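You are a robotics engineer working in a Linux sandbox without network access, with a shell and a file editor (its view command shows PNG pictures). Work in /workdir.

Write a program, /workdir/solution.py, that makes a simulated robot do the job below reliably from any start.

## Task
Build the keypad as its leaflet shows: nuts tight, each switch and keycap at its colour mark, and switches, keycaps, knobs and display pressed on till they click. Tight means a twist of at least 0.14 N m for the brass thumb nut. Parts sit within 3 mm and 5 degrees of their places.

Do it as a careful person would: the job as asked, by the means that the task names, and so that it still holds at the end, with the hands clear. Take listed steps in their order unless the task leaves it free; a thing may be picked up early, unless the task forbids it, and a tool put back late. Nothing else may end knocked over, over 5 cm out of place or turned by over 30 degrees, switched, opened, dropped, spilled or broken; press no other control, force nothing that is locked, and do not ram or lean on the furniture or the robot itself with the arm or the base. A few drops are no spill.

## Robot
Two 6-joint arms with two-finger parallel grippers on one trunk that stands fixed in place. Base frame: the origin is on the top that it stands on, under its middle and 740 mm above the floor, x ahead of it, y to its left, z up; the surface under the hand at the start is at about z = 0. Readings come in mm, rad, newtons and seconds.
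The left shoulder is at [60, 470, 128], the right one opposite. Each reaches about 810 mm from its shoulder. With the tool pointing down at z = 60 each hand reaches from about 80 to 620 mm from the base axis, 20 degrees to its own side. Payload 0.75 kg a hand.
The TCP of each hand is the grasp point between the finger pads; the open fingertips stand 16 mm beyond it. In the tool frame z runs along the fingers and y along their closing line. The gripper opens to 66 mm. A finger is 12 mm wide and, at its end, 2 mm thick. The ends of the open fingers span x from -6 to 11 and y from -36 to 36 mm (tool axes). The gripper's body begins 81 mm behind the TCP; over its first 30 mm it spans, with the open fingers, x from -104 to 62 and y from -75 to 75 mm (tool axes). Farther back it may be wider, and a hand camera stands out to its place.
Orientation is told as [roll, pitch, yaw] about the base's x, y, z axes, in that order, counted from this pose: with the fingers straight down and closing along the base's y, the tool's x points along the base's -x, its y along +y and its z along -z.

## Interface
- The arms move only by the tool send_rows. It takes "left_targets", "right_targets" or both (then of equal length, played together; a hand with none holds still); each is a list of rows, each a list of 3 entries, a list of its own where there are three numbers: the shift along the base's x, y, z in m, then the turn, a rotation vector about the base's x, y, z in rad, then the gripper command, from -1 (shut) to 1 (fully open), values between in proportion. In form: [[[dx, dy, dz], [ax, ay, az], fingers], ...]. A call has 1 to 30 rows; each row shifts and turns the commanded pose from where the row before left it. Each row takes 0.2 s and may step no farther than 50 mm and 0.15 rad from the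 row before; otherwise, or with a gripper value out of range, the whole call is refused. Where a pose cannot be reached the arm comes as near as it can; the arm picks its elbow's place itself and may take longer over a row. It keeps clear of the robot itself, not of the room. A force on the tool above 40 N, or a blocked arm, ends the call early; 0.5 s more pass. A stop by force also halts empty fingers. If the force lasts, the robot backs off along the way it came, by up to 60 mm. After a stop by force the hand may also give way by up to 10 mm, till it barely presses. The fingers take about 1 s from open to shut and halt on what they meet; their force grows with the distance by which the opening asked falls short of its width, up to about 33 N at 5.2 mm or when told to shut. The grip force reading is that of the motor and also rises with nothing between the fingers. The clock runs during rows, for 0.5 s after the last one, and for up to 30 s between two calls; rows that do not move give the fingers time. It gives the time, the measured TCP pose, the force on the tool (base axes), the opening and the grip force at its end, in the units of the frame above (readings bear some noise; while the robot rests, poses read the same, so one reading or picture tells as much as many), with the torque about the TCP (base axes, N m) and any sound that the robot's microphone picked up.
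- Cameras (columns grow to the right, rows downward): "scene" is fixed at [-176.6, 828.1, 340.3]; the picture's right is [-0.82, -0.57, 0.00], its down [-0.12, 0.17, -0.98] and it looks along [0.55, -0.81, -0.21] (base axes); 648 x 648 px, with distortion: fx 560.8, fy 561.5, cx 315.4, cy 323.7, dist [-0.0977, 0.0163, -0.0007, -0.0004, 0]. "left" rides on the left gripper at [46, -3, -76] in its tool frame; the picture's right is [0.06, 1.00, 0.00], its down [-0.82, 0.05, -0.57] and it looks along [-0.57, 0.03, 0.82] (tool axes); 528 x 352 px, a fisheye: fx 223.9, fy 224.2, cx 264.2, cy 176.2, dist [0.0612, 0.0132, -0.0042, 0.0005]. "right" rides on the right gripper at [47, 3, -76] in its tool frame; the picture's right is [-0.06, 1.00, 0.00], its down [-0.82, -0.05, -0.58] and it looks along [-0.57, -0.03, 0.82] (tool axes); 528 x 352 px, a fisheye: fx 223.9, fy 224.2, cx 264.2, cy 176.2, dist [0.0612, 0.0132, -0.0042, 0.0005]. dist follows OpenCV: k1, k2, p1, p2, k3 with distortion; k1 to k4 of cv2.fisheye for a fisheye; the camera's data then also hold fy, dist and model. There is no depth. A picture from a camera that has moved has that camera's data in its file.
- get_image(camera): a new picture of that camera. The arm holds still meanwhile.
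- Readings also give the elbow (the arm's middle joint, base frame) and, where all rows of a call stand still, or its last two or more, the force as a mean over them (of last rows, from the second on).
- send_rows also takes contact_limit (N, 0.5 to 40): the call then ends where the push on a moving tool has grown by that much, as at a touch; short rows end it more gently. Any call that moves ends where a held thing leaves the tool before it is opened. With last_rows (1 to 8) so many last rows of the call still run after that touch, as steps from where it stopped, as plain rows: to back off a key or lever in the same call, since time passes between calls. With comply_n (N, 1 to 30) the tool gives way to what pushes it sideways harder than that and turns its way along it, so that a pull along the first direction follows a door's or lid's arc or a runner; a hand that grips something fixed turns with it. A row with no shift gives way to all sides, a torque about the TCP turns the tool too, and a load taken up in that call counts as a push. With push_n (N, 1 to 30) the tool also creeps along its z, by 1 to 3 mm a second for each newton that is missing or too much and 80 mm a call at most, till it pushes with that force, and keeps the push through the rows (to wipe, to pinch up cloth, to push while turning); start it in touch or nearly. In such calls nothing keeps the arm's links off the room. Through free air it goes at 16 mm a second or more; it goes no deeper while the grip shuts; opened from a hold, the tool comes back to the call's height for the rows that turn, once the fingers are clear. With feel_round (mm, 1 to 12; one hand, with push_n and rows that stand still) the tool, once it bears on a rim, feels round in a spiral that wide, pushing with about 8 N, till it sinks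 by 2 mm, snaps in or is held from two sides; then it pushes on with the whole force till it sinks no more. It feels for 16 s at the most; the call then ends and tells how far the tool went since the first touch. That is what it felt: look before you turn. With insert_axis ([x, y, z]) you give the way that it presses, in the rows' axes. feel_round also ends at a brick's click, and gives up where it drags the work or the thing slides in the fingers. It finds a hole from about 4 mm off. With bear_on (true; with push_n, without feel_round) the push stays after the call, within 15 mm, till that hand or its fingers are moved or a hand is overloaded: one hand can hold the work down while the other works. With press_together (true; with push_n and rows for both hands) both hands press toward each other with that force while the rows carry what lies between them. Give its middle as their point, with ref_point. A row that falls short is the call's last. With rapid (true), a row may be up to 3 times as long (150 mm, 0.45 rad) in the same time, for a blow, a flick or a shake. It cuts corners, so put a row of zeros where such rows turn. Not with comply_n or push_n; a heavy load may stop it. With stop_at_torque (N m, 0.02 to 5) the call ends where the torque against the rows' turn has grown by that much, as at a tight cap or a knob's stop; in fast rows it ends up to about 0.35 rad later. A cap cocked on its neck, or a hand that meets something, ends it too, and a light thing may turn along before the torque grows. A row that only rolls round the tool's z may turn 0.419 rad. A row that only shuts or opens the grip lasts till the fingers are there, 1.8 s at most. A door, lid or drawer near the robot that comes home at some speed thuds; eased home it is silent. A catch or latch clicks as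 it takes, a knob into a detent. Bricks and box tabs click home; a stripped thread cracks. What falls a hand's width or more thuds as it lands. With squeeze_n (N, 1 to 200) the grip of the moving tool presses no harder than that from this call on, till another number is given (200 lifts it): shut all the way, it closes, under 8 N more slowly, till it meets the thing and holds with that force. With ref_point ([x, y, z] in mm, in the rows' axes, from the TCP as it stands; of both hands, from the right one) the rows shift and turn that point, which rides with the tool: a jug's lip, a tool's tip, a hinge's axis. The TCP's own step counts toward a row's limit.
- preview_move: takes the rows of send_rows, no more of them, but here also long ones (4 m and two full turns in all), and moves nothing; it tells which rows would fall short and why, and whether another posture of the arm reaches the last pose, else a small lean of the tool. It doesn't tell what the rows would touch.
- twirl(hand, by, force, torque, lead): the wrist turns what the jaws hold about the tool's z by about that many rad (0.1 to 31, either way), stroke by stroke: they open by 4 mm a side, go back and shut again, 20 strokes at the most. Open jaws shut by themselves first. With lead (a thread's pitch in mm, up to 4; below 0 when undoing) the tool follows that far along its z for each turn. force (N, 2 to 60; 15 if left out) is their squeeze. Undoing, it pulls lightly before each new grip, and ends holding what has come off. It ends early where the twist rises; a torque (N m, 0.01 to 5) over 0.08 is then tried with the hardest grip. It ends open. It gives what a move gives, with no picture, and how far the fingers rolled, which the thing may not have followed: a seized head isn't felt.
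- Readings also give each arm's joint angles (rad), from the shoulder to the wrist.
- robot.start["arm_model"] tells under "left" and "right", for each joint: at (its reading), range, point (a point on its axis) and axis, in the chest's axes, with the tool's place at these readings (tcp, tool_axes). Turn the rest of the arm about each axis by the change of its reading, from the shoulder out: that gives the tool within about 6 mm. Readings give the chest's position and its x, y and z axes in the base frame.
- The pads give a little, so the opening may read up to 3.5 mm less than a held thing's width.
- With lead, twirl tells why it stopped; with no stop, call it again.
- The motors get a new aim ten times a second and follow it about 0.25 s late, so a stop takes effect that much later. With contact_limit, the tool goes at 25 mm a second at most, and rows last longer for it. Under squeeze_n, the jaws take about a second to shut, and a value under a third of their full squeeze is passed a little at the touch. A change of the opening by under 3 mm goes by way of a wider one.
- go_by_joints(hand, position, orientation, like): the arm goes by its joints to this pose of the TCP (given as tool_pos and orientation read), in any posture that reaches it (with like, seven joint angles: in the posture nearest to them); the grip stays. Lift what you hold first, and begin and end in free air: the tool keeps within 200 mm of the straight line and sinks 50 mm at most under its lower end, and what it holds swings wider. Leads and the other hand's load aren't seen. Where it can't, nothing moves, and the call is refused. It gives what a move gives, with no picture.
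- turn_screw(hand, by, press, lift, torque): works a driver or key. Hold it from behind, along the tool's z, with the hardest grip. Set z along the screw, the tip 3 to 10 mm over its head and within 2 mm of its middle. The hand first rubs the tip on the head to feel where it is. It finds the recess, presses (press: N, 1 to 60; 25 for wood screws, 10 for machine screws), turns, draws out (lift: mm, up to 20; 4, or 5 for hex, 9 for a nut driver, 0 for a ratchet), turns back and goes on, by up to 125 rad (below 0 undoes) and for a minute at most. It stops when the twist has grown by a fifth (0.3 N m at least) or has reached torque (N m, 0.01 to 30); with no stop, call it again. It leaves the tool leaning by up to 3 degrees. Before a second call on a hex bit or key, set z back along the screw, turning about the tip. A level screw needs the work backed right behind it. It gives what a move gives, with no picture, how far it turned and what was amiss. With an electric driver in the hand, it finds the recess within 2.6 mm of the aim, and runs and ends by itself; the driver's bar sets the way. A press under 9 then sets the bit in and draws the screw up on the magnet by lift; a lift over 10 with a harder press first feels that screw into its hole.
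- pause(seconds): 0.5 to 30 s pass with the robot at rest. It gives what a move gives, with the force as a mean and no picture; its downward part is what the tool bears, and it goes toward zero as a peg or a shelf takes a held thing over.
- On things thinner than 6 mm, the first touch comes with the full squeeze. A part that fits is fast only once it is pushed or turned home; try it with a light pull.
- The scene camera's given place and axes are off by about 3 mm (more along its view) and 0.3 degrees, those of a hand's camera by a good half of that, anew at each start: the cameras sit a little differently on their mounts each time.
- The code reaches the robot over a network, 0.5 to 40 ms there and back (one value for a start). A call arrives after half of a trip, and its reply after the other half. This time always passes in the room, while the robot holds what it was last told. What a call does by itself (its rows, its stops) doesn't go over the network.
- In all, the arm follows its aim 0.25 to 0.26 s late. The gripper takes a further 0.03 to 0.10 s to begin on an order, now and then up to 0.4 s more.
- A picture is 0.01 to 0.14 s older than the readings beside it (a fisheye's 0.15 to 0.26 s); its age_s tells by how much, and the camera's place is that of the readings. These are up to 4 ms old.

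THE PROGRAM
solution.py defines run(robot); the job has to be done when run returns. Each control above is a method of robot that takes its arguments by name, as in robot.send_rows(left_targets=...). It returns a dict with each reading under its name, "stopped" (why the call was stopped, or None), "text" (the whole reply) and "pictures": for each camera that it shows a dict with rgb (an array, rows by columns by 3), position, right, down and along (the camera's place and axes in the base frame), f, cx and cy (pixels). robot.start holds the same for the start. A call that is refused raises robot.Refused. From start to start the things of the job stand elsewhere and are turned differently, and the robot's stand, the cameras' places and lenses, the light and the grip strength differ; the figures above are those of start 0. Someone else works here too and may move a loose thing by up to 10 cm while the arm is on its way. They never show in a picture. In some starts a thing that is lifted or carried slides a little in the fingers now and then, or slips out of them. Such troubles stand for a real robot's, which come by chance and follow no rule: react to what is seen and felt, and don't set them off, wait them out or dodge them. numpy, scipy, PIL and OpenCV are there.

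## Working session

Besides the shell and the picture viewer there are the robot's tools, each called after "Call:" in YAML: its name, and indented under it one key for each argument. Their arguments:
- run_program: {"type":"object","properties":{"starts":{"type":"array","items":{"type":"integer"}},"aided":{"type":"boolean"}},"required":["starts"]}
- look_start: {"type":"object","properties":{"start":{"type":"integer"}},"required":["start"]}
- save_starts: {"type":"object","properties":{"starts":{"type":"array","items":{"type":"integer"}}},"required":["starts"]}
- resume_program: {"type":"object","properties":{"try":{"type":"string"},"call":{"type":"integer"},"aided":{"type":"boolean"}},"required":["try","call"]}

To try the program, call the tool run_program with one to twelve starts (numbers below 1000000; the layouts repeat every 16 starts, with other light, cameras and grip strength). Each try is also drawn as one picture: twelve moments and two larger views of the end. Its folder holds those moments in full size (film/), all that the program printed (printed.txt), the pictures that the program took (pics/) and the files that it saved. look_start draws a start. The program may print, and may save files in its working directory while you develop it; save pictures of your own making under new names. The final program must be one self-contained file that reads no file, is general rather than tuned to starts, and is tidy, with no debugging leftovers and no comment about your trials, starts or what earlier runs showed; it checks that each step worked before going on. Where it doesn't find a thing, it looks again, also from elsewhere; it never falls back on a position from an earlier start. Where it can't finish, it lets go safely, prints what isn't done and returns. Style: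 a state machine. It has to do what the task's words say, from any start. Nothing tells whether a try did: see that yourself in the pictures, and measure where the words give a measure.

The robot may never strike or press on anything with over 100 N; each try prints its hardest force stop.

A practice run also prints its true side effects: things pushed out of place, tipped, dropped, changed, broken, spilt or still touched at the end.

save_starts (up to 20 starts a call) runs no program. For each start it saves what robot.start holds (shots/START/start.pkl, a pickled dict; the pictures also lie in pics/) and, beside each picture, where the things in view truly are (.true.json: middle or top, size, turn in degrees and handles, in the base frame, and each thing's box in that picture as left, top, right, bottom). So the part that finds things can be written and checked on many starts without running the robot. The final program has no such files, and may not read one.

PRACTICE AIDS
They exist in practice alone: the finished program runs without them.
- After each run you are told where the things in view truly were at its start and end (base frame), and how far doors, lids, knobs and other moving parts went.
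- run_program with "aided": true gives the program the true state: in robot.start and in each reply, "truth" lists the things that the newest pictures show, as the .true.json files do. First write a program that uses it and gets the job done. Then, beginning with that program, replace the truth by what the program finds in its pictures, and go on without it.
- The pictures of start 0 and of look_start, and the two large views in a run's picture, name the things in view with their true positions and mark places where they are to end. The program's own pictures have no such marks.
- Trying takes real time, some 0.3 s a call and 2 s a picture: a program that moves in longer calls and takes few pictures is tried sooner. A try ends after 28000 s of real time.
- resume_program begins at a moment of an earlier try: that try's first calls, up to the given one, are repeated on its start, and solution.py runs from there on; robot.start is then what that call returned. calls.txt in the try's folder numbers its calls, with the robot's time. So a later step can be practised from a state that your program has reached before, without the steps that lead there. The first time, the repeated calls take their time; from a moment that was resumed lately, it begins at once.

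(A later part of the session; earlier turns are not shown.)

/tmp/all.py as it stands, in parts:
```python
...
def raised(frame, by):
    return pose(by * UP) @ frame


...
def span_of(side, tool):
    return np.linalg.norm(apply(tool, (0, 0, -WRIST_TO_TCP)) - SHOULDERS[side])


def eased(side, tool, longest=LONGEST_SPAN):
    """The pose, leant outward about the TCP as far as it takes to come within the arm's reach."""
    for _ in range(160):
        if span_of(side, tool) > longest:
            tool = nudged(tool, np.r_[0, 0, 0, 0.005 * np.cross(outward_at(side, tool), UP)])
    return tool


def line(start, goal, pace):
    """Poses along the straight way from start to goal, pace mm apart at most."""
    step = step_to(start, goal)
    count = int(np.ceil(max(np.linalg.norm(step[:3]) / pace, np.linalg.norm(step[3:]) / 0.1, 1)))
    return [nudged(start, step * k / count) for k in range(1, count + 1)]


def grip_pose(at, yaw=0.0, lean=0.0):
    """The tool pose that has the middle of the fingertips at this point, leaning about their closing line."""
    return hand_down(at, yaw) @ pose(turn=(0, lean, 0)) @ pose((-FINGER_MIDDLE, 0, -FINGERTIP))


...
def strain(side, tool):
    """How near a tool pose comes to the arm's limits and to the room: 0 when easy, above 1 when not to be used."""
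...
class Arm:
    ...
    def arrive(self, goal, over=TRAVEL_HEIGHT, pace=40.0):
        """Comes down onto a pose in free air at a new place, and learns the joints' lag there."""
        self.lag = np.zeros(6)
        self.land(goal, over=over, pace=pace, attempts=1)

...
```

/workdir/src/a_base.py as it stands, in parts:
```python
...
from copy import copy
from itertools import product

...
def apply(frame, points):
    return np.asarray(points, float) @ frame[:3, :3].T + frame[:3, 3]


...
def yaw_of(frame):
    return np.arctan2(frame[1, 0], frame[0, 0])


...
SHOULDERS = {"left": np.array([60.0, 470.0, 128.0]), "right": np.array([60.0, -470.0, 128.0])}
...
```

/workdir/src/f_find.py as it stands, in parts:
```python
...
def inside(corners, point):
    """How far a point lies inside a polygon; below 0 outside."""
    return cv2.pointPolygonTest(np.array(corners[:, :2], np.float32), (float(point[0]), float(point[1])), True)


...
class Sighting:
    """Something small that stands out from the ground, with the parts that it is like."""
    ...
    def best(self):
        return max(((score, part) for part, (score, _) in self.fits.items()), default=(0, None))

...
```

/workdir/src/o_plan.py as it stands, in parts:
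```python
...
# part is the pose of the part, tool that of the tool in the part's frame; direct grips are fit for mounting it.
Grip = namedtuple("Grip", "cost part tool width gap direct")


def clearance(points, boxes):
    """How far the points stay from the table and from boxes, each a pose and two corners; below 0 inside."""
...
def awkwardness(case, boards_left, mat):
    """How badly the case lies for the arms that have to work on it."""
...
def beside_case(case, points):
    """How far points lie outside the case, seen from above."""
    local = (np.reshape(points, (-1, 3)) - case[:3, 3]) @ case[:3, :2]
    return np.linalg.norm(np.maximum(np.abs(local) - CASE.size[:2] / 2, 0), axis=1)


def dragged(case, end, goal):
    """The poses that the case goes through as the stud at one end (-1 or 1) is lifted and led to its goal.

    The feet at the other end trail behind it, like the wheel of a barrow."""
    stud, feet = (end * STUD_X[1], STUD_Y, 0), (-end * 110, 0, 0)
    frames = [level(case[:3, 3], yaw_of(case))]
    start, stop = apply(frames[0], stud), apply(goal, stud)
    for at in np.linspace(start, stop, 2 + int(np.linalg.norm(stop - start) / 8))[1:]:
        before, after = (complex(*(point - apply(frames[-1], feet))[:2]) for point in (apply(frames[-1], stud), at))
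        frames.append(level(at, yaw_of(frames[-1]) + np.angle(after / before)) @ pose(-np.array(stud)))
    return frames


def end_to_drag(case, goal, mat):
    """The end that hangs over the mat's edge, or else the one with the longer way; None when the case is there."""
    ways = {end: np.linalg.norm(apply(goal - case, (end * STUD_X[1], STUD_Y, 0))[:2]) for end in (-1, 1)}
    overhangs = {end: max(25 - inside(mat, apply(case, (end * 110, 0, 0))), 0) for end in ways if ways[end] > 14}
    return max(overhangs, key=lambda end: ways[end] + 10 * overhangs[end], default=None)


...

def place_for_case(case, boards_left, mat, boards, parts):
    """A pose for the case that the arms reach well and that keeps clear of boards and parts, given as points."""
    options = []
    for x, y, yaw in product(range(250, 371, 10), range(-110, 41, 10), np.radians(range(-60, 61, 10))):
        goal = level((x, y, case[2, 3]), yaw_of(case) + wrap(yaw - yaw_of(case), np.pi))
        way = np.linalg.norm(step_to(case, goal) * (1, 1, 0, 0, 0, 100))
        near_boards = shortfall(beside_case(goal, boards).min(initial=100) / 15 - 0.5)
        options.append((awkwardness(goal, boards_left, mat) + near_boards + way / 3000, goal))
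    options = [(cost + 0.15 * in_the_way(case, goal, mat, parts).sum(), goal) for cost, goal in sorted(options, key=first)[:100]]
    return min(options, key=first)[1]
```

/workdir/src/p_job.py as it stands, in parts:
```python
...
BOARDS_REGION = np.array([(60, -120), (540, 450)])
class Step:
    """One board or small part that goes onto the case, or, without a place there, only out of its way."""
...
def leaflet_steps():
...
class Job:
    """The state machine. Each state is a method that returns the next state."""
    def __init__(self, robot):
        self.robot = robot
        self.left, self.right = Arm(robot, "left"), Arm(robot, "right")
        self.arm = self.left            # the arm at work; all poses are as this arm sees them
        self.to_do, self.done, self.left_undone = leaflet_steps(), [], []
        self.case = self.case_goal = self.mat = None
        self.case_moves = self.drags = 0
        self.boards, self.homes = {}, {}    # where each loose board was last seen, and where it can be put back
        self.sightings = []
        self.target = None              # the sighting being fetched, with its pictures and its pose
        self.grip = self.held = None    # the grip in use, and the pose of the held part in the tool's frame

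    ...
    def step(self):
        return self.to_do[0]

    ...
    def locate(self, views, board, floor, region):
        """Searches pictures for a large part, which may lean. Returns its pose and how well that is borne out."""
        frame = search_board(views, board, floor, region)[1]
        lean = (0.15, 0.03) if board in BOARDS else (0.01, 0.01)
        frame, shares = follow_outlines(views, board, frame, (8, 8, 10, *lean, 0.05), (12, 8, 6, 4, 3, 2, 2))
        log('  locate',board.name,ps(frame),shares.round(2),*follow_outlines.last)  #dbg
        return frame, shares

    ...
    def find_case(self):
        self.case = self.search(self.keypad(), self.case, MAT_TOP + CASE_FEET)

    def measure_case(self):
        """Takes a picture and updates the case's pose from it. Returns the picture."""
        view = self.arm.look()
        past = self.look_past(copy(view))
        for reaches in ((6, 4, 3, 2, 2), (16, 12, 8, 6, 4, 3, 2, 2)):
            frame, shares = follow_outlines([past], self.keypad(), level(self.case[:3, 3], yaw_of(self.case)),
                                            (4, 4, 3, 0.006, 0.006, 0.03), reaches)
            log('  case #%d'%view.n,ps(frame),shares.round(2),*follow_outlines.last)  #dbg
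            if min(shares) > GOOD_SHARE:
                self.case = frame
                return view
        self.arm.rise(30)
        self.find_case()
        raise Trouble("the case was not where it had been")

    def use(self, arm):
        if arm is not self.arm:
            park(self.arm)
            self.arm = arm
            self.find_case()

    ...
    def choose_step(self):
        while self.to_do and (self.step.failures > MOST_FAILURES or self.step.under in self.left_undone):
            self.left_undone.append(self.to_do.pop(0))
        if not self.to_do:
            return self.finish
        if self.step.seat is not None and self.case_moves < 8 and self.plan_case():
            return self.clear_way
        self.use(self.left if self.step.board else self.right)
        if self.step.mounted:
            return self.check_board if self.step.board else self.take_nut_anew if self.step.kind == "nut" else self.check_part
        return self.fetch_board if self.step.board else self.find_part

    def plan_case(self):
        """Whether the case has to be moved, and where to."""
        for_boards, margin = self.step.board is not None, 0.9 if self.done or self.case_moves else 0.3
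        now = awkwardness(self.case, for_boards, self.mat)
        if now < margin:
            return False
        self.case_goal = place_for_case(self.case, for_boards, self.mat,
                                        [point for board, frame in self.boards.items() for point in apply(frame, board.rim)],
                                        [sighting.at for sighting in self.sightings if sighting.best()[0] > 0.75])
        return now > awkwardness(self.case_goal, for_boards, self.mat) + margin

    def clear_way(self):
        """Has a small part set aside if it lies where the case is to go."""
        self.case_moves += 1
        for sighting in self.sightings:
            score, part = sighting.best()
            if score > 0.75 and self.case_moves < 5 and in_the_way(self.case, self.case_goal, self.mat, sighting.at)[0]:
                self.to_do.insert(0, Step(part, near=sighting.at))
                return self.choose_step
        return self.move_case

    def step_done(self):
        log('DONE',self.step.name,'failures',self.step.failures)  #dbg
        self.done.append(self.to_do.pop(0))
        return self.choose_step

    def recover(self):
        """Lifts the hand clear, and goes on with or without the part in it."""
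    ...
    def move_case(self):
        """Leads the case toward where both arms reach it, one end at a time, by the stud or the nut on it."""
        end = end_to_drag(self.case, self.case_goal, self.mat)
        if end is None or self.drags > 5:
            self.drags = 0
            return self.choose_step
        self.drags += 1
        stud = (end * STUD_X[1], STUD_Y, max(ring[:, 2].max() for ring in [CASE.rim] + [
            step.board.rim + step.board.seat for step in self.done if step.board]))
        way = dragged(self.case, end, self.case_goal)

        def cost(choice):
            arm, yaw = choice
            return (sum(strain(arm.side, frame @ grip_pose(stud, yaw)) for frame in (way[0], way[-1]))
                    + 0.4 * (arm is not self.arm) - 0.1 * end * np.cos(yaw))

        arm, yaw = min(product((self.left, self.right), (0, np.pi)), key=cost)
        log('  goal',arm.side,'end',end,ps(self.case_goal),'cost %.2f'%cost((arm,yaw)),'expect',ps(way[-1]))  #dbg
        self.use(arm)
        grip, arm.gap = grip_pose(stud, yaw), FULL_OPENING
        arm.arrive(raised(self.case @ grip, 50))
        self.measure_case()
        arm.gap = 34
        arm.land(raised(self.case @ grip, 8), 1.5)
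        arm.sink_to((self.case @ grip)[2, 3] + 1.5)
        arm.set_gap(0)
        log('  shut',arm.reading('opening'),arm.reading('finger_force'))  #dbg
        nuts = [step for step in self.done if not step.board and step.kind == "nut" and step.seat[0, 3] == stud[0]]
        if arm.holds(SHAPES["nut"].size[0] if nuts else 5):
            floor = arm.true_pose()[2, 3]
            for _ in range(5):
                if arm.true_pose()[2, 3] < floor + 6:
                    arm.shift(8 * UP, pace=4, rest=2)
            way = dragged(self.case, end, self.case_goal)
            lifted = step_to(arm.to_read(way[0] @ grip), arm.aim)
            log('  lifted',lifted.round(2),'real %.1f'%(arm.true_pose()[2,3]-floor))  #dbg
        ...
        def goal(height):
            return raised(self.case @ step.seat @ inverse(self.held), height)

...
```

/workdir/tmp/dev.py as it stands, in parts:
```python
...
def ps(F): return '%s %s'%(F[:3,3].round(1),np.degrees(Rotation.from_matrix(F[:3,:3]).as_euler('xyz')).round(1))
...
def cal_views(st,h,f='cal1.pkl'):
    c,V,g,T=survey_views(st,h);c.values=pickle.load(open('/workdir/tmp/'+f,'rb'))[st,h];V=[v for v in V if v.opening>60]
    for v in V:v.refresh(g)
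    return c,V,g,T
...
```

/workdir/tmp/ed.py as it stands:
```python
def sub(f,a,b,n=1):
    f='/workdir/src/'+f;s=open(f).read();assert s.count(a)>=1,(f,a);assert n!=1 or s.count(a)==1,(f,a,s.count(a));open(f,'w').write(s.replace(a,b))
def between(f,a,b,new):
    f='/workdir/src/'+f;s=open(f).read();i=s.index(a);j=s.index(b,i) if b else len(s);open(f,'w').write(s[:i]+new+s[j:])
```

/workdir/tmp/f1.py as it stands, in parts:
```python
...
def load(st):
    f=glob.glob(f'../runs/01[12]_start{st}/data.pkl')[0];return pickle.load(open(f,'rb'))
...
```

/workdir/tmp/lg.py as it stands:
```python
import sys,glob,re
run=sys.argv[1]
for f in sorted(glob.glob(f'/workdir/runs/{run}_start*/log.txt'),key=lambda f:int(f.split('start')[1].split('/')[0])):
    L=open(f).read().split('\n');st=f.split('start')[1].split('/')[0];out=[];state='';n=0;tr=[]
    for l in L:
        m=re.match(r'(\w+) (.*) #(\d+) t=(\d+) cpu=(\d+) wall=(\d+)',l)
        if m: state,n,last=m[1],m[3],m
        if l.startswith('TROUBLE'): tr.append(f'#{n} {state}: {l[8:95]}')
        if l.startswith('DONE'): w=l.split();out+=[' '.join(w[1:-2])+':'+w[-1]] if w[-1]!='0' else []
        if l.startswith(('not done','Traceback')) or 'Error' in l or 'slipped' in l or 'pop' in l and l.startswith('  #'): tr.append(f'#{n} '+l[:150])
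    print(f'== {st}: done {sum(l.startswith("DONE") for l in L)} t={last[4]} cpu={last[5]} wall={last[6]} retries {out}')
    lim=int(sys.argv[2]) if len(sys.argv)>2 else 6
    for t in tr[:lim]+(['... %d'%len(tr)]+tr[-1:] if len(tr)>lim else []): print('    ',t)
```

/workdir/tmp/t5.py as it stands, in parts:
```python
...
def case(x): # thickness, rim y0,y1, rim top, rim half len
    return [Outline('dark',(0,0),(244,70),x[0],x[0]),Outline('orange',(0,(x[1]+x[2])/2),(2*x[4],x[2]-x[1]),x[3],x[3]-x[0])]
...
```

```bash
cd /workdir; python3 - <<'E'
exec(open('tmp/ed.py').read())
between('o_plan.py','def end_to_drag','def place_for_case','''def next_drag(case, goal, mat, side_in_use):
    """The drag that brings the case nearest to its goal, an end that hangs over the mat's edge first; or None."""
    options = []
    for side, end, yaw in product(SHOULDERS, (-1, 1), (0, np.pi)):
        grip = grip_pose((end * STUD_X[1], STUD_Y, CASE.size[2]), yaw)
        way = list(takewhile(lambda frame: strain(side, frame @ grip) < 0.9, dragged(case, end, goal)))
        if len(way) > 2:
            overhang = max(25 - inside(mat, apply(case, (end * 110, 0, 0))), 0)
            ease = 4 * (side == side_in_use) + 0.5 * end * np.cos(yaw) - 3 * strain(side, case @ grip)
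            options.append(Drag(len(way) + overhang + ease, side, end, grip, way))
    return max(options, key=first, default=None)


def in_the_way(way, goal, points):
    """Which small parts, given by their middles, the case would touch on this way or crowd at its goal."""
    return (np.min([beside_case(frame, points) for frame in way], axis=0) < 22) | (beside_case(goal, points) < 32)


''')
sub('o_plan.py','in_the_way(case, goal, mat, parts).sum()','in_the_way(line(case, goal, 20), goal, parts).sum()')
sub('o_plan.py','''Grip = namedtuple("Grip", "cost part tool width gap direct")
''','''Grip = namedtuple("Grip", "cost part tool width gap direct")
# end is -1 or 1 along the case, grip the tool's pose in the case's frame, way the poses that the case goes through.
Drag = namedtuple("Drag", "worth side end grip way")
''')
sub('a_base.py','from itertools import product','from itertools import product, takewhile')
J='p_job.py'
sub(J,'''        if self.step.seat is not None and self.case_moves < 8 and self.plan_case():
            return self.clear_way
''','''        if self.step.seat is not None and self.plan_case():
            return self.clear_way
''')
between(J,'    def plan_case','    def step_done','''    def plan_case(self):
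        """Whether the case has to be moved; if so, sets its goal and the next drag toward it."""
        for_boards = self.step.board is not None
        now = awkwardness(self.case, for_boards, self.mat)
        margin = 0.9 if self.case_goal is None and (self.done or self.case_moves) else 0.3
        if now > margin and self.case_goal is None:
            self.case_goal = place_for_case(
                self.case, for_boards, self.mat, [point for board, frame in self.boards.items() for point in apply(frame, board.rim)],
                [sighting.at for sighting in self.sightings if sighting.best()[0] > 0.75])
        self.drag = None
        if now > margin and now > awkwardness(self.case_goal, for_boards, self.mat) + margin and self.case_moves < 14:
            self.drag = next_drag(self.case, self.case_goal, self.mat, self.arm.side)
        log('  awkward %.2f'%now,'goal',None if self.case_goal is None else (ps(self.case_goal),'%.2f'%awkwardness(self.case_goal,for_boards,self.mat)),self.drag and (self.drag.side,self.drag.end,ps(self.drag.way[-1])))  #dbg
        self.case_goal = self.case_goal if self.drag else None
        return self.drag is not None

    def clear_way(self):
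        """Has a small part set aside if it lies where the case is to go."""
        self.case_moves += 1
        for sighting in self.sightings:
            score, part = sighting.best()
            if score > 0.75 and self.case_moves < 8 and in_the_way(self.drag.way, self.case_goal, sighting.at)[0]:
                self.to_do.insert(0, Step(part, near=sighting.at))
                return self.choose_step
        return self.move_case

''')
sub(J,'''        self.case = self.case_goal = self.mat = None
        self.case_moves = self.drags = 0
''','''        self.mat = self.case = self.case_goal = self.drag = None
        self.case_moves = 0
''')
between(J,'''        """Leads the case toward''','''        arm.arrive(raised(self.case @ grip, 50))''','''        """Leads one end of the case toward where both arms reach it, by the stud or by the nut on it."""
        self.use(self.left if self.drag.side == "left" else self.right)
        arm, end = self.arm, self.drag.end
        top = max([CASE.size[2]] + [step.board.seat[2] + step.board.size[2] for step in self.done if step.board])
        grip, arm.gap = raised(self.drag.grip, top - CASE.size[2]), FULL_OPENING
''')
sub(J,'step.seat[0, 3] == stud[0]]','step.seat[0, 3] * end > 0]')
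sub(J,'''            way = dragged(self.case, end, self.case_goal)
''','''            way = dragged(self.case, end, self.drag.way[-1])
''')
sub(J,'''        self.find_case()
        return self.move_case
''','''        self.find_case()
        return self.choose_step
''')
sub('o_plan.py','''    start, stop = apply(frames[0], stud), apply(goal, stud)
''','''    start = apply(frames[0], stud)
    stop = np.r_[apply(goal, stud)[:2], start[2]]
''')
E
cat > tmp/fake2.py <<'E'
exec(open('/workdir/tmp/dev.py').read())
log=lambda *a:0
for st in range(16):
    F,M,S=pickle.load(open(f'/workdir/tmp/S{st}.pkl','rb'));J=Job.__new__(Job);J.sightings=[Sighting(*s) for s in S];J.case=F;J.mat=M;J.done=[];J.case_moves=0;J.to_do=leaflet_steps();J.case_goal=None
    f=f'/workdir/tmp/B{st}.pkl'
    if not os.path.exists(f):
        c,V,g,T=cal_views(st,'left');pickle.dump([J.locate(V,b,15,BOARDS_REGION)[0] for b in BOARDS],open(f,'wb'))
    J.boards=dict(zip(BOARDS,pickle.load(open(f,'rb'))));J.arm=namedtuple('A','side')('right');o=[]
    while J.plan_case():
        d=J.drag;G=J.case_goal;J.case_moves+=1;way=[s for s in J.sightings if s.best()[0]>.75 and in_the_way(d.way,G,s.at)[0]];J.sightings=[s for s in J.sightings if s not in way]
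        o.append(f'{d.side[0]}{d.end:+d} {len(d.way)*8}'+' *'*len(way));J.case=d.way[-1];J.arm=J.arm._replace(side=d.side)
    print(st,F[:2,3].round(),round(np.degrees(yaw_of(F))),'->',J.case[:2,3].round(),round(np.degrees(yaw_of(J.case))),o,'%.2f %.2f'%(awkwardness(J.case,True,M),awkwardness(G,True,M)))
E
python3 tmp/fake2.py
```

```text
0 [253.   2.] -90 -> [308. -15.] -34 ['r+1 144 * *', 'r-1 64'] 0.15 0.09
1 [346. -37.] -5 -> [309. -12.] -28 ['r-1 80', 'r+1 32'] 0.18 0.15
2 [271.  -0.] -88 -> [318. -15.] -34 ['r+1 136', 'r-1 72'] 0.45 0.43
3 [423.  64.] -77 -> [308. -12.] -28 ['l-1 208 * *', 'r+1 40'] 0.06 0.09
4 [292.   4.] -5 -> [321. -19.] -39 ['r-1 56', 'r+1 80', 'r-1 24'] 0.95 0.96
5 [228. -13.] 152 -> [276. -13.] 136 ['r+1 80'] 0.00 0.00
6 [370.   7.] 3 -> [316. -15.] -25 ['r-1 64', 'r+1 72'] 0.44 0.27
7 [267.   8.] -90 -> [318. -16.] -34 ['r+1 136 * *', 'r-1 72'] 0.35 0.32
8 [405.  26.] 92 -> [311.  -9.] 140 ['l+1 176'] 0.00 0.00
9 [288.  48.] -178 -> [349.  13.] 162 ['r+1 80', 'l-1 72', 'l+1 32'] 2.84 0.09
10 [281.  48.] -7 -> [295. -17.] -23 ['r-1 48 * *', 'r+1 96'] 0.20 0.03
11 [399. -37.] -150 -> [336.  11.] 165 ['r+1 136', 'l-1 40'] 1.79 0.02
12 [375.  -2.] -10 -> [309. -11.] -29 ['r+1 96'] 0.18 0.17
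13 [212. -45.] -180 -> [317. -13.] 147 ['r+1 160'] 0.03 0.01
14 [277. -20.] 173 -> [316.  -2.] 157 ['r+1 72'] 0.00 0.00
15 [412.  48.] 5 -> [317. -14.] -26 ['r-1 104', 'l+1 48', 'l-1 24', 'r+1 64'] 0.41 0.28
```

```bash
cd /workdir; python3 - <<'E'
exec(open('tmp/ed.py').read())
sub('o_plan.py','''        way = list(takewhile(lambda frame: strain(side, frame @ grip) < 0.9, dragged(case, end, goal)))
''','''        way = list(takewhile(lambda frame: span_of(side, frame @ grip) < 612 and strain(side, eased(side, frame @ grip, 585)) < 1,
                             dragged(case, end, goal)))
''')
sub('o_plan.py','- 3 * strain(side, case @ grip)','- 3 * min(strain(side, case @ grip), 2)')
E
python3 tmp/fake2.py
```

```text
0 [253.   2.] -90 -> [308. -15.] -34 ['r+1 144 * *', 'r-1 64'] 0.15 0.09
1 [346. -37.] -5 -> [309. -12.] -28 ['r-1 80', 'r+1 32'] 0.18 0.15
2 [271.  -0.] -88 -> [318. -15.] -34 ['r+1 136', 'r-1 72'] 0.45 0.43
3 [423.  64.] -77 -> [308. -12.] -28 ['l-1 208 * *', 'r+1 40'] 0.06 0.09
4 [292.   4.] -5 -> [321. -19.] -39 ['r-1 56', 'r+1 80', 'r-1 24'] 0.95 0.96
5 [228. -13.] 152 -> [276. -13.] 136 ['r+1 80'] 0.00 0.00
6 [370.   7.] 3 -> [316. -15.] -25 ['r-1 64', 'r+1 72'] 0.44 0.27
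7 [267.   8.] -90 -> [318. -16.] -34 ['r+1 136 * *', 'r-1 72'] 0.35 0.32
8 [405.  26.] 92 -> [311.  -9.] 140 ['l+1 176'] 0.00 0.00
9 [288.  48.] -178 -> [340.  -0.] 150 ['r+1 80', 'l-1 104', 'l+1 32'] 0.27 0.09
10 [281.  48.] -7 -> [295. -17.] -23 ['r-1 48 * *', 'r+1 96'] 0.20 0.03
11 [399. -37.] -150 -> [328.  -6.] 155 ['r+1 136', 'l-1 72'] 0.13 0.02
12 [375.  -2.] -10 -> [309. -11.] -29 ['r+1 96'] 0.18 0.17
13 [212. -45.] -180 -> [317. -13.] 147 ['r+1 160'] 0.03 0.01
14 [277. -20.] 173 -> [316.  -2.] 157 ['r+1 72'] 0.00 0.00
15 [412.  48.] 5 -> [321.  -8.] -29 ['r-1 104', 'r+1 104', 'r-1 32'] 0.33 0.28
```

Call:
run_program:
  starts: [2,4,5,7,9,13,14,15]
  aided: true

```text
start 2: the program ran to its end; ended at 547 s after 265 calls; force stops 0; side effects: none; picture: runs/027_start2/film.png
truly, at the start (base frame, mm): keypad case middle [275.0, 1.0, 20.0], turned -88.0 degrees; keypad circuit board middle [256.0, 281.0, 29.0], turned -88.0 degrees; damper frame middle [337.0, 284.0, 22.0], turned -88.0 degrees; switch plate middle [401.0, 286.0, 21.0], turned -88.0 degrees; brass thumb nut middle [405.0, -168.0, 15.0], turned 97.0 degrees; brass thumb nut middle [391.0, -222.0, 15.0], turned -88.0 degrees; red key switch middle [229.0, -314.0, 15.0], turned 103.0 degrees; brown key switch middle [176.0, -125.0, 7.0], turned 34.0 degrees; blue key switch middle [41.0, -315.0, 7.0], turned -144.0 degrees; white key switch middle [87.0, -187.0, 7.0], turned -8.0 degrees; green key switch middle [284.0, -352.0, 15.0], turned -88.0 degrees; yellow key switch middle [198.0, -198.0, 7.0], turned 116.0 degrees; red keycap middle [320.0, -170.0, 13.0], turned -101.0 degrees; brown keycap middle [338.0, -354.0, 13.0], turned -88.0 degrees; blue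 keycap middle [301.0, -269.0, 13.0], turned -39.0 degrees; white keycap middle [215.0, -483.0, 5.0], turned -72.0 degrees
truly, at the end (base frame, mm): keypad case middle [328.0, -21.0, 20.0], turned -35.0 degrees; keypad circuit board middle [327.0, -22.0, 29.0], turned -35.0 degrees; damper frame middle [319.0, -39.0, 31.0], turned -35.0 degrees; switch plate middle [401.0, 286.0, 21.0], turned -88.0 degrees; brass thumb nut middle [405.0, -168.0, 15.0], turned 97.0 degrees; brass thumb nut middle [391.0, -222.0, 15.0], turned -88.0 degrees; red key switch middle [229.0, -314.0, 15.0], turned 103.0 degrees; brown key switch middle [176.0, -125.0, 7.0], turned 34.0 degrees; blue key switch middle [41.0, -315.0, 7.0], turned -144.0 degrees; white key switch middle [87.0, -187.0, 7.0], turned -8.0 degrees; green key switch middle [284.0, -352.0, 15.0], turned -88.0 degrees; yellow key switch middle [198.0, -198.0, 7.0], turned 116.0 degrees; red keycap middle [320.0, -170.0, 13.0], turned -101.0 degrees; brown keycap middle [338.0, -354.0, 13.0], turned -88.0 degrees; blue keycap middle [301.0, -269.0, 13.0], turned -39.0 degrees; white keycap middle [215.0, -483.0, 5.0], turned -72.0 degrees

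start 4: the program ran to its end; ended at 1020 s after 498 calls; force stops 0; side effects: none; picture: runs/027_start4/film.png
truly, at the start (base frame, mm): keypad case middle [288.0, 9.0, 19.0], turned -5.0 degrees; keypad circuit board middle [279.0, 287.0, 29.0], turned -92.0 degrees; damper frame middle [360.0, 284.0, 22.0], turned -92.0 degrees; switch plate middle [423.0, 282.0, 21.0], turned -92.0 degrees; brass thumb nut middle [417.0, -147.0, 15.0], turned 44.0 degrees; brass thumb nut middle [377.0, -224.0, 15.0], turned -92.0 degrees; red key switch middle [235.0, -300.0, 15.0], turned -6.0 degrees; brown key switch middle [221.0, -156.0, 15.0], turned -142.0 degrees; blue key switch middle [213.0, -400.0, 15.0], turned -20.0 degrees; white key switch middle [180.0, -230.0, 7.0], turned -12.0 degrees; green key switch middle [185.0, -349.0, 8.0], turned 97.0 degrees; yellow key switch middle [203.0, -194.0, 15.0], turned -149.0 degrees; red keycap middle [320.0, -206.0, 13.0], turned -92.0 degrees; brown keycap middle [314.0, -351.0, 13.0], turned -92.0 degrees; blue keycap middle [318.0, -254.0, 13.0], turned -92.0 degrees; white keycap middle [277.0, -382.0, 13.0], turned -102.0 degrees
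truly, at the end (base frame, mm): keypad case middle [326.0, 29.0, 20.0], turned -10.0 degrees; keypad circuit board middle [326.0, 27.0, 29.0], turned -10.0 degrees; damper frame middle [355.0, 287.0, 22.0], turned -91.0 degrees; switch plate middle [423.0, 282.0, 21.0], turned -92.0 degrees; brass thumb nut middle [417.0, -147.0, 15.0], turned 44.0 degrees; brass thumb nut middle [377.0, -224.0, 15.0], turned -92.0 degrees; red key switch middle [235.0, -300.0, 15.0], turned -6.0 degrees; brown key switch middle [221.0, -156.0, 15.0], turned -142.0 degrees; blue key switch middle [213.0, -400.0, 15.0], turned -20.0 degrees; white key switch middle [180.0, -230.0, 7.0], turned -12.0 degrees; green key switch middle [185.0, -349.0, 8.0], turned 97.0 degrees; yellow key switch middle [203.0, -194.0, 15.0], turned -149.0 degrees; red keycap middle [320.0, -206.0, 13.0], turned -92.0 degrees; brown keycap middle [314.0, -351.0, 13.0], turned -92.0 degrees; blue keycap middle [318.0, -254.0, 13.0], turned -92.0 degrees; white keycap middle [277.0, -382.0, 13.0], turned -102.0 degrees

start 5: the program ran to its end; ended at 561 s after 264 calls; force stops 0; side effects: none; picture: runs/027_start5/film.png
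truly, at the start (base frame, mm): keypad case middle [231.0, -15.0, 20.0], turned 152.0 degrees; keypad circuit board middle [198.0, 290.0, 29.0], turned -90.0 degrees; damper frame middle [279.0, 290.0, 22.0], turned -90.0 degrees; switch plate middle [342.0, 290.0, 21.0], turned -90.0 degrees; brass thumb nut middle [360.0, -168.0, 15.0], turned -109.0 degrees; brass thumb nut middle [411.0, -218.0, 15.0], turned -177.0 degrees; red key switch middle [203.0, -296.0, 15.0], turned -90.0 degrees; brown key switch middle [203.0, -155.0, 15.0], turned -90.0 degrees; blue key switch middle [221.0, -399.0, 15.0], turned 47.0 degrees; white key switch middle [180.0, -265.0, 15.0], turned 8.0 degrees; green key switch middle [195.0, -350.0, 15.0], turned 177.0 degrees; yellow key switch middle [238.0, -185.0, 15.0], turned -106.0 degrees; red keycap middle [298.0, -181.0, 13.0], turned 71.0 degrees; brown keycap middle [257.0, -347.0, 13.0], turned -90.0 degrees; blue keycap middle [257.0, -250.0, 13.0], turned -90.0 degrees; white keycap middle [285.0, -430.0, 9.0], turned -57.0 degrees
truly, at the end (base frame, mm): keypad case middle [276.0, -11.0, 20.0], turned 139.0 degrees; keypad circuit board middle [278.0, -9.0, 29.0], turned 139.0 degrees; damper frame middle [283.0, -5.0, 31.0], turned 138.0 degrees; switch plate middle [342.0, 290.0, 21.0], turned -90.0 degrees; brass thumb nut middle [360.0, -168.0, 15.0], turned -109.0 degrees; brass thumb nut middle [411.0, -218.0, 15.0], turned -177.0 degrees; red key switch middle [203.0, -296.0, 15.0], turned -90.0 degrees; brown key switch middle [203.0, -155.0, 15.0], turned -90.0 degrees; blue key switch middle [221.0, -399.0, 15.0], turned 47.0 degrees; white key switch middle [180.0, -265.0, 15.0], turned 8.0 degrees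; green key switch middle [195.0, -350.0, 15.0], turned 177.0 degrees; yellow key switch middle [238.0, -185.0, 15.0], turned -106.0 degrees; red keycap middle [298.0, -181.0, 13.0], turned 71.0 degrees; brown keycap middle [257.0, -347.0, 13.0], turned -90.0 degrees; blue keycap middle [257.0, -250.0, 13.0], turned -90.0 degrees; white keycap middle [285.0, -430.0, 9.0], turned -57.0 degrees

start 7: the program ran to its end; ended at 503 s after 239 calls; force stops 0; side effects: none; picture: runs/027_start7/film.png
truly, at the start (base frame, mm): keypad case middle [257.0, 10.0, 20.0], turned -90.0 degrees; keypad circuit board middle [487.0, 79.0, 17.0], turned -98.0 degrees; damper frame middle [329.0, 290.0, 22.0], turned -90.0 degrees; switch plate middle [392.0, 290.0, 21.0], turned -90.0 degrees; brass thumb nut middle [348.0, -130.0, 15.0], turned 45.0 degrees; brass thumb nut middle [365.0, -217.0, 15.0], turned -90.0 degrees; red key switch middle [174.0, -260.0, 7.0], turned -178.0 degrees; brown key switch middle [99.0, -39.0, 7.0], turned -41.0 degrees; blue key switch middle [227.0, -411.0, 15.0], turned -160.0 degrees; white key switch middle [216.0, -240.0, 15.0], turned -13.0 degrees; green key switch middle [241.0, -332.0, 15.0], turned 64.0 degrees; yellow key switch middle [204.0, -164.0, 15.0], turned -136.0 degrees; red keycap middle [294.0, -209.0, 13.0], turned 35.0 degrees; brown keycap middle [326.0, -339.0, 13.0], turned 68.0 degrees; blue keycap middle [307.0, -250.0, 13.0], turned -90.0 degrees; white keycap middle [326.0, -398.0, 13.0], turned 178.0 degrees
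truly, at the end (base frame, mm): keypad case middle [317.0, -17.0, 20.0], turned -33.0 degrees; keypad circuit board middle [315.0, -19.0, 29.0], turned -33.0 degrees; damper frame middle [329.0, 290.0, 22.0], turned -90.0 degrees; switch plate middle [392.0, 290.0, 21.0], turned -90.0 degrees; brass thumb nut middle [264.0, -278.0, 15.0], turned 43.0 degrees; brass thumb nut middle [365.0, -217.0, 15.0], turned -90.0 degrees; red key switch middle [174.0, -260.0, 7.0], turned -178.0 degrees; brown key switch middle [99.0, -39.0, 7.0], turned -41.0 degrees; blue key switch middle [227.0, -411.0, 15.0], turned -160.0 degrees; white key switch middle [216.0, -240.0, 15.0], turned -13.0 degrees; green key switch middle [241.0, -332.0, 15.0], turned 64.0 degrees; yellow key switch middle [204.0, -164.0, 15.0], turned -136.0 degrees; red keycap middle [294.0, -209.0, 13.0], turned 35.0 degrees; brown keycap middle [326.0, -339.0, 13.0], turned 68.0 degrees; blue keycap middle [307.0, -250.0, 13.0], turned -90.0 degrees; white keycap middle [326.0, -398.0, 13.0], turned 178.0 degrees

start 9: the program ran to its end; ended at 539 s after 248 calls; force stops 0; side effects: none; picture: runs/027_start9/film.png
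truly, at the start (base frame, mm): keypad case middle [276.0, 50.0, 19.0], turned -178.0 degrees; keypad circuit board middle [261.0, 281.0, 29.0], turned -90.0 degrees; damper frame middle [342.0, 280.0, 22.0], turned -90.0 degrees; switch plate middle [405.0, 280.0, 21.0], turned -90.0 degrees; brass thumb nut middle [426.0, -167.0, 15.0], turned -129.0 degrees; brass thumb nut middle [433.0, -245.0, 15.0], turned 22.0 degrees; red key switch middle [262.0, -288.0, 15.0], turned 32.0 degrees; brown key switch middle [234.0, -162.0, 15.0], turned 7.0 degrees; blue key switch middle [211.0, -421.0, 15.0], turned 7.0 degrees; white key switch middle [219.0, -271.0, 15.0], turned -134.0 degrees; green key switch middle [250.0, -339.0, 15.0], turned -128.0 degrees; yellow key switch middle [281.0, -211.0, 15.0], turned 93.0 degrees; red keycap middle [330.0, -214.0, 13.0], turned 156.0 degrees; brown keycap middle [316.0, -357.0, 13.0], turned -90.0 degrees; blue keycap middle [317.0, -260.0, 13.0], turned -90.0 degrees; white keycap middle [402.0, -521.0, 5.0], turned 121.0 degrees
truly, at the end (base frame, mm): keypad case middle [337.0, -4.0, 20.0], turned 149.0 degrees; keypad circuit board middle [338.0, -3.0, 29.0], turned 149.0 degrees; damper frame middle [345.0, 8.0, 23.0], turned 149.0 degrees; switch plate middle [404.0, 280.0, 21.0], turned -90.0 degrees; brass thumb nut middle [426.0, -167.0, 15.0], turned -129.0 degrees; brass thumb nut middle [433.0, -245.0, 15.0], turned 22.0 degrees; red key switch middle [262.0, -288.0, 15.0], turned 32.0 degrees; brown key switch middle [234.0, -162.0, 15.0], turned 7.0 degrees; blue key switch middle [211.0, -421.0, 15.0], turned 7.0 degrees; white key switch middle [219.0, -271.0, 15.0], turned -134.0 degrees; green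 key switch middle [250.0, -339.0, 15.0], turned -128.0 degrees; yellow key switch middle [281.0, -211.0, 15.0], turned 93.0 degrees; red keycap middle [330.0, -214.0, 13.0], turned 156.0 degrees; brown keycap middle [316.0, -357.0, 13.0], turned -90.0 degrees; blue keycap middle [317.0, -260.0, 13.0], turned -90.0 degrees; white keycap middle [402.0, -521.0, 5.0], turned 121.0 degrees

start 13: the program ran to its end; ended at 1928 s after 985 calls; force stops 4, the hardest at 45 N; side effects: none; picture: runs/027_start13/film.png
truly, at the start (base frame, mm): keypad case middle [204.0, -45.0, 19.0], turned -180.0 degrees; keypad circuit board middle [248.0, 290.0, 29.0], turned -90.0 degrees; damper frame middle [329.0, 290.0, 22.0], turned -90.0 degrees; switch plate middle [392.0, 290.0, 21.0], turned -90.0 degrees; brass thumb nut middle [356.0, -130.0, 15.0], turned 153.0 degrees; brass thumb nut middle [365.0, -217.0, 15.0], turned -90.0 degrees; red key switch middle [169.0, -303.0, 8.0], turned 102.0 degrees; brown key switch middle [261.0, -134.0, 15.0], turned 170.0 degrees; blue key switch middle [148.0, -361.0, 7.0], turned -178.0 degrees; white key switch middle [232.0, -248.0, 15.0], turned 27.0 degrees; green key switch middle [228.0, -371.0, 15.0], turned 144.0 degrees; yellow key switch middle [186.0, -179.0, 15.0], turned 111.0 degrees; red keycap middle [307.0, -201.0, 13.0], turned -90.0 degrees; brown keycap middle [283.0, -332.0, 13.0], turned 89.0 degrees; blue keycap middle [307.0, -250.0, 13.0], turned -90.0 degrees; white keycap middle [205.0, -470.0, 5.0], turned -64.0 degrees
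truly, at the end (base frame, mm): keypad case middle [303.0, -5.0, 20.0], turned 151.0 degrees; keypad circuit board middle [305.0, -3.0, 29.0], turned 151.0 degrees; damper frame middle [311.0, 8.0, 23.0], turned 151.0 degrees; switch plate middle [311.0, 9.0, 25.0], turned 151.0 degrees; brass thumb nut middle [244.0, 45.0, 33.0], turned 15.0 degrees; brass thumb nut middle [377.0, -28.0, 33.0], turned -25.0 degrees; red key switch middle [261.0, -289.0, 15.0], turned -179.0 degrees; brown key switch middle [264.0, -52.0, 15.0], turned 169.0 degrees; blue key switch middle [148.0, -361.0, 7.0], turned -178.0 degrees; white key switch middle [303.0, 13.0, 29.0], turned 62.0 degrees; green key switch middle [228.0, -371.0, 15.0], turned 144.0 degrees; yellow key switch middle [186.0, -179.0, 15.0], turned 111.0 degrees; red keycap middle [307.0, -201.0, 13.0], turned -90.0 degrees; brown keycap middle [283.0, -332.0, 13.0], turned 89.0 degrees; blue keycap middle [307.0, -250.0, 13.0], turned -90.0 degrees; white keycap middle [205.0, -469.0, 5.0], turned -63.0 degrees

start 14: the program ran to its end; ended at 291 s after 129 calls; force stops 3, the hardest at 49 N; side effects: none; picture: runs/027_start14/film.png
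truly, at the start (base frame, mm): keypad case middle [282.0, -21.0, 19.0], turned 172.0 degrees; keypad circuit board middle [151.0, 175.0, 9.0], turned -90.0 degrees; damper frame middle [329.0, 290.0, 22.0], turned -90.0 degrees; switch plate middle [392.0, 290.0, 21.0], turned -90.0 degrees; brass thumb nut middle [400.0, -176.0, 15.0], turned -178.0 degrees; brass thumb nut middle [365.0, -217.0, 15.0], turned -90.0 degrees; red key switch middle [256.0, -278.0, 15.0], turned 14.0 degrees; brown key switch middle [168.0, -155.0, 8.0], turned 125.0 degrees; blue key switch middle [268.0, -383.0, 15.0], turned -50.0 degrees; white key switch middle [223.0, -249.0, 15.0], turned 19.0 degrees; green key switch middle [122.0, -358.0, 7.0], turned 54.0 degrees; yellow key switch middle [177.0, -215.0, 7.0], turned 161.0 degrees; red keycap middle [327.0, -187.0, 13.0], turned -2.0 degrees; brown keycap middle [307.0, -347.0, 13.0], turned -90.0 degrees; blue keycap middle [307.0, -250.0, 13.0], turned -90.0 degrees; white keycap middle [333.0, -381.0, 13.0], turned -114.0 degrees
truly, at the end (base frame, mm): keypad case middle [308.0, 1.0, 20.0], turned 158.0 degrees; keypad circuit board middle [151.0, 175.0, 9.0], turned -90.0 degrees; damper frame middle [329.0, 290.0, 22.0], turned -90.0 degrees; switch plate middle [392.0, 290.0, 21.0], turned -90.0 degrees; brass thumb nut middle [400.0, -176.0, 15.0], turned -178.0 degrees; brass thumb nut middle [365.0, -217.0, 15.0], turned -90.0 degrees; red key switch middle [256.0, -278.0, 15.0], turned 14.0 degrees; brown key switch middle [168.0, -155.0, 8.0], turned 125.0 degrees; blue key switch middle [268.0, -383.0, 15.0], turned -50.0 degrees; white key switch middle [223.0, -249.0, 15.0], turned 19.0 degrees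; green key switch middle [122.0, -358.0, 7.0], turned 54.0 degrees; yellow key switch middle [177.0, -215.0, 7.0], turned 161.0 degrees; red keycap middle [327.0, -187.0, 13.0], turned -2.0 degrees; brown keycap middle [307.0, -347.0, 13.0], turned -90.0 degrees; blue keycap middle [307.0, -250.0, 13.0], turned -90.0 degrees; white keycap middle [333.0, -381.0, 13.0], turned -114.0 degrees

start 15: the program ran to its end; ended at 1888 s after 950 calls; force stops 1, the hardest at 44 N; side effects: none; picture: runs/027_start15/film.png
truly, at the start (base frame, mm): keypad case middle [393.0, 54.0, 19.0], turned 7.0 degrees; keypad circuit board middle [236.0, 290.0, 29.0], turned -90.0 degrees; damper frame middle [317.0, 290.0, 22.0], turned -90.0 degrees; switch plate middle [381.0, 290.0, 21.0], turned -90.0 degrees; brass thumb nut middle [423.0, -120.0, 15.0], turned -171.0 degrees; brass thumb nut middle [452.0, -205.0, 15.0], turned 156.0 degrees; red key switch middle [242.0, -296.0, 15.0], turned -90.0 degrees; brown key switch middle [242.0, -155.0, 15.0], turned -90.0 degrees; blue key switch middle [203.0, -411.0, 15.0], turned -70.0 degrees; white key switch middle [227.0, -260.0, 15.0], turned 91.0 degrees; green key switch middle [205.0, -346.0, 15.0], turned -122.0 degrees; yellow key switch middle [242.0, -202.0, 15.0], turned -90.0 degrees; red keycap middle [335.0, -229.0, 13.0], turned -13.0 degrees; brown keycap middle [296.0, -347.0, 13.0], turned -90.0 degrees; blue keycap middle [296.0, -250.0, 13.0], turned -90.0 degrees; white keycap middle [271.0, -410.0, 13.0], turned -83.0 degrees
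truly, at the end (base frame, mm): keypad case middle [310.0, -10.0, 20.0], turned -31.0 degrees; keypad circuit board middle [309.0, -13.0, 29.0], turned -31.0 degrees; switch plate middle [302.0, -25.0, 26.0], turned -31.0 degrees; brass thumb nut middle [342.0, -213.0, 15.0], turned 134.0 degrees; brass thumb nut middle [284.0, -297.0, 15.0], turned 0.0 degrees; brown key switch middle [242.0, -155.0, 15.0], turned -90.0 degrees; blue key switch middle [203.0, -411.0, 15.0], turned -69.0 degrees; white key switch middle [241.0, -266.0, 15.0], turned 1.0 degrees; green key switch middle [205.0, -346.0, 15.0], turned -121.0 degrees; yellow key switch middle [242.0, -202.0, 15.0], turned -90.0 degrees; red keycap middle [261.0, 1.0, 38.0], turned 58.0 degrees; brown keycap middle [296.0, -347.0, 13.0], turned -90.0 degrees; blue keycap middle [296.0, -250.0, 13.0], turned -90.0 degrees; white keycap middle [271.0, -410.0, 13.0], turned -83.0 degrees; green keycap middle [286.0, -124.0, 13.0], turned 164.0 degrees; yellow keycap middle [342.0, -287.0, 13.0], turned 134.0 degrees
```

```bash
cd /workdir; python3 tmp/lg.py 027 5; for s in 2 5 7 9; do echo == $s; grep -A200 "^fetch_board" runs/027_start$s/log.txt | grep "^  \(held\|laid\|case\|board\)\|^lay" | head -17 | cut -c1-170; done
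```

```text
== 2: done 1 t=542 cpu=162 wall=1331 retries []
     #147 check_board: the damper does not lie on its seat
     #150 fetch_board: the damper is not to be seen
     #189 fetch_board: the damper is not to be seen
     #226 fetch_board: the damper is not to be seen
     #263 not done: damper, switch plate, purple display, grey knob, grey knob, brown switch, green switch, brown cap, green cap, brass nut, brass nut
== 4: done 1 t=1015 cpu=259 wall=2020 retries []
     #411 check_board: the damper does not lie on its seat
     #466 check_board: the damper does not lie on its seat
     #496 not done: damper, switch plate, purple display, grey knob, grey knob, brown switch, green switch, brown cap, green cap, brass nut, brass nut
== 5: done 1 t=556 cpu=175 wall=1397 retries []
     #130 check_board: the damper does not lie on its seat
     #133 fetch_board: the damper is not to be seen
     #176 fetch_board: the damper is not to be seen
     #219 fetch_board: the damper is not to be seen
     #262 not done: damper, switch plate, purple display, grey knob, grey knob, red switch, white switch, red cap, white cap, brass nut, brass nut
== 7: done 0 t=498 cpu=163 wall=1281 retries []
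     #198 check_board: the circuit board does not lie on its seat
     #201 fetch_board: the fingers missed the circuit board
     #213 fetch_board: the fingers missed the circuit board
     #225 fetch_board: the fingers missed the circuit board
     #237 not done: circuit board, damper, switch plate, purple display, grey knob, grey knob, red switch, white switch, red cap, white cap, brass nut, brass nu
== 9: done 2 t=535 cpu=167 wall=1343 retries []
     #194 check_board: the switch plate does not lie on its seat
     #197 fetch_board: the fingers missed the switch plate
     #208 fetch_board: the fingers missed the switch plate
     #246 not done: switch plate, purple display, grey knob, grey knob, red switch, white switch, red cap, white cap, brass nut, brass nut
== 13: done 7 t=1919 cpu=323 wall=3914 retries ['switch plate:2', 'white switch:2', 'brass nut:2']
     #246 check_board: the switch plate does not lie on its seat
     #397 take_back: the grey knob is not home
     #411 align_part: the case was not where it had been
     #422 align_part: the case was not where it had been
     #442 find_part: the grey knob is not where it had been
     ... 17
     #982 not done: grey knob, grey knob, red switch, red cap, white cap
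== 14: done 0 t=287 cpu=112 wall=769 retries []
     #86 fetch_board: the circuit board is not where it had been
     #91 fetch_board: the left arm was stopped on its way: stopped in row 5 (left hand): the force on the too
     #103 fetch_board: the left arm was stopped on its way: stopped in row 5 (left hand): the force on the too
     #115 fetch_board: the left arm was stopped on its way: stopped in row 5 (left hand): the force on the too
     #127 not done: circuit board, damper, switch plate, purple display, grey knob, grey knob, brown switch, green switch, brown cap, green cap, brass nut, bras
== 15: done 6 t=1883 cpu=355 wall=3697 retries ['red switch:1']
     #411 align_part: the case was not where it had been
     #456 align_part: the case was not where it had been
     #521 align_part: the case was not where it had been
     #592 take_back: the grey knob is not home
     #612 align_part: the case was not where it had been
     ... 13
     #948 not done: grey knob, grey knob, white switch, white cap, brass nut, brass nut
== 2
  case #110 [328.5 -16.2   7.2] [  0.   -0.1 -34.5] [0.98 0.85] [243  44] [243  47]
  board [254.6 285.   22.5] [ -1.    0.  -87.4] [0.95 0.89] [167  51] [170  52]
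lay_board circuit board #119 t=258 cpu=103 wall=710
  held #121 [ 0.9 -0.6 -1. ] [-0.1 -0.7  0.2] [0.95 0.84] [140  32] [142  33] to seat [-1.8 -2.2 28.1] [ 0.4  0.1 -0. ]
  held #124 [0.1 0.  0.1] [-0.  0. -0.] [0.97 0.84] [142  32] [142  33] to seat [-0.4  0.8 17.2] [ 0.3  0.2 -0.1]
  case below [-0.   1.2  0.1] [-0. -0.  0.] [0.82 0.  ] [23  0] [23  0]
  laid #129 [-1.5  0.8  1.5] [-0.1  0.1 -0.1] [0.96 0.77] [168  44] [170  52] on case [-0.2 -0.   0.5] [-0.2  0.1 -0.1]
  case #131 [329.8 -18.8   7. ] [ -0.   -0.5 -34.6] [0.98 0.91] [387  72] [389  74]
  board [335.2 289.3  22.3] [  0.9   0.  -87.4] [0.98 0.91] [204  48] [204  48]
lay_board damper #138 t=291 cpu=106 wall=774
  held #140 [ 0.9 -0.5 -0.3] [-0.2 -0.6  0.5] [0.9  0.87] [174  46] [189  48] to seat [-1.8 -2.  30.2] [0.4 0.2 0.5]
  held #143 [-0.  -0.1  0.1] [-0.   0.1 -0.1] [0.95 0.87] [185  46] [189  48] to seat [-0.1  0.3 14.5] [-0.3  0.1  0. ]
  case below [-1.   2.8 -0.3] [-0.   0.  -0.2] [0.92 0.5 ] [97  6] [101   7]
  laid #149 [  2.6  -2.2 -10.1] [ 0.2  0.5 -0. ] [0.67 0.04] [140   2] [204  48] on case [  5.8  -4.5 -11.5] [ 0.2  0.2 -0.1]
== 5
  case #91 [272.3 -19.8   4.2] [ -0.    0.2 137.1] [0.98 0.84] [237  43] [237  46]
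  board [199.8 283.9  21.5] [  0.    0.1 -90.9] [0.97 0.89] [169  51] [170  52]
lay_board circuit board #97 t=229 cpu=102 wall=670
  held #99 [-0.1 -0.   0.5] [ 0.5 -0.1 -0.1] [0.93 0.84] [130  32] [135  33] to seat [ 1.3  0.2 32.3] [-0.1 -0.8 -0.1]
  held #102 [-0.  -0.2 -0.3] [-0.1  0.2  0.1] [0.92 0.84] [127  26] [133  26] to seat [ 0.2  0.7 16.7] [0.1 0.3 0.3]
  case below [0.  0.8 0.1] [-0.   0.  -0.1] [0.88 0.  ] [35  0] [35  0]
  laid #110 [ 1.2 -1.2  3.5] [-0.5 -0.4 -0.2] [0.94 0.75] [165  43] [170  52] on case [-0.1 -0.4  0.7] [-0.6 -0.2 -0. ]
  case #112 [273.1 -19.6   4.6] [  0.1   0.  136.9] [0.86 0.71] [323  55] [369  73]
  board [281.  283.5  22.1] [ -0.4   0.  -90.9] [0.98 0.91] [204  48] [204  48]
lay_board damper #119 t=266 cpu=104 wall=743
  held #121 [-0.9  0.7 -1. ] [-0.  -1.6 -0.2] [0.33 0.34] [64 15] [189  39] to seat [-0.4  0.8 30.8] [-0.3 -2.  -0.1]
  held #126 [ 0.2 -0.3 -2.6] [ 0.  -0.3  0.2] [0.95 0.61] [185  27] [189  39] to seat [ 0.   0.9 14.2] [ 0.2 -0.2  0. ]
  case below [ 0.5 -2.1  1.6] [ 0.  -0.1  1.3] [0.73 0.55] [114   6] [152   6]
  laid #132 [-2.9  3.7 -7.7] [-0.5 -0.5  0.7] [0.72 0.17] [151   9] [204  48] on case [-5.7  6.  -9.7] [-0.6 -0.3 -0.7]
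== 7
  case #180 [321.  -14.7   4.5] [  0.   -0.4 -30.1] [0.98 0.82] [243  42] [243  46]
  board [487.3  86.8   5.2] [-10.9  -1.4 -96.8] [0.95 0.91] [167  51] [170  51]
lay_board circuit board #189 t=402 cpu=147 wall=1065
  held #191 [0.3 1.8 0.3] [ 0.1  0.  -0.7] [0.95 0.87] [137  33] [139  33] to seat [-3.2  2.4 29.4] [ 0.7  0.9 -0.8]
  held #194 [ 0.2 -0.2 -0.6] [-0.2 -0.2 -0. ] [0.95 0.87] [137  33] [139  33] to seat [-0.4  0.  15.7] [-0.2  0.  -0.3]
  case below [0.  0.9 0.1] [-0.   0.  -0.5] [0.87 0.  ] [34  0] [34  0]
  laid #200 [-1.   0.1  4.4] [ 0.3  0.1 -0.3] [0.95 0.79] [167  45] [170  52] on case [-0.1 -0.1  0.7] [0.3 0.1 0.1]
  board [319.1 -16.2  18.8] [ -0.1  -0.2 -30.4] [0.96 0.74] [168  42] [170  52]
  board [319.7 -14.5  19.2] [  0.1  -0.2 -31.1] [0.95 0.79] [167  45] [170  52]
  board [319.8 -12.8  19.2] [  0.9  -0.2 -31.6] [0.95 0.79] [166  45] [170  52]
== 9
  case #128 [335.6   1.6   7.4] [  0.    0.1 150.1] [0.98 0.75] [235  38] [236  46]
  board [255.1 284.9  21.2] [ -0.2  -0.2 -89.2] [0.96 0.82] [168  47] [170  52]
lay_board circuit board #135 t=291 cpu=111 wall=790
  held #137 [-0.2  0.3 -0.1] [-0.   0.1  0.1] [0.96 0.85] [137  33] [138  34] to seat [ 2.6  2.1 30.8] [-0.4 -0.5  0. ]
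  held #139 [ 0.  -0.2 -0.4] [0.  0.1 0. ] [0.82 0.62] [117  23] [137  32] to seat [ 0.8  0.  15.3] [-0.   0.2  0.1]
  case below [ 0.  -0.2 -0. ] [-0.  -0.   0.3] [0.87 0.  ] [33  0] [33  0]
  laid #148 [-0.4 -1.2  3. ] [ 0.  -0.1  0.1] [0.94 0.7 ] [165  40] [170  52] on case [-0.1 -0.2  1. ] [-0.1 -0.1 -0.2]
  case #150 [336.3   1.7   7.4] [  0.1   0.1 150.4] [0.91 0.79] [339  62] [368  73]
  board [335.9 285.8  21.5] [  0.6  -0.2 -89.2] [0.97 0.91] [203  48] [204  48]
lay_board damper #158 t=328 cpu=114 wall=863
  held #160 [-0.  -0.1 -0.5] [-0.2  0.  -0.3] [0.9  0.87] [175  40] [189  41] to seat [ 3.6  1.6 29.8] [-0.4 -0.5 -0.7]
  held #163 [-0.   0.   0.1] [-0.  0.  0.] [0.93 0.87] [181  40] [189  41] to seat [-0.   0.1 14.9] [ 0.1 -0.1  0.2]
  case below [-0.4  0.3  1.2] [ 0. -0. -0.] [0.84 0.45] [69  5] [77  6]
  laid #173 [ 0.  -0.   1.8] [-0.  0. -0.] [0.93 0.74] [195  39] [204  48] on case [-0.3  0.2  0.5] [ 0.2  0.  -0.1]
  case #175 [337.4  -0.6   9.9] [ -0.2   0.4 150.4] [0.81 0.7 ] [394  67] [482  91]
  board [399.3 287.3  20.2] [ -1.    0.3 -89.3] [0.65 0.76] [137  42] [206  50]
lay_board switch plate #183 t=369 cpu=118 wall=953
```

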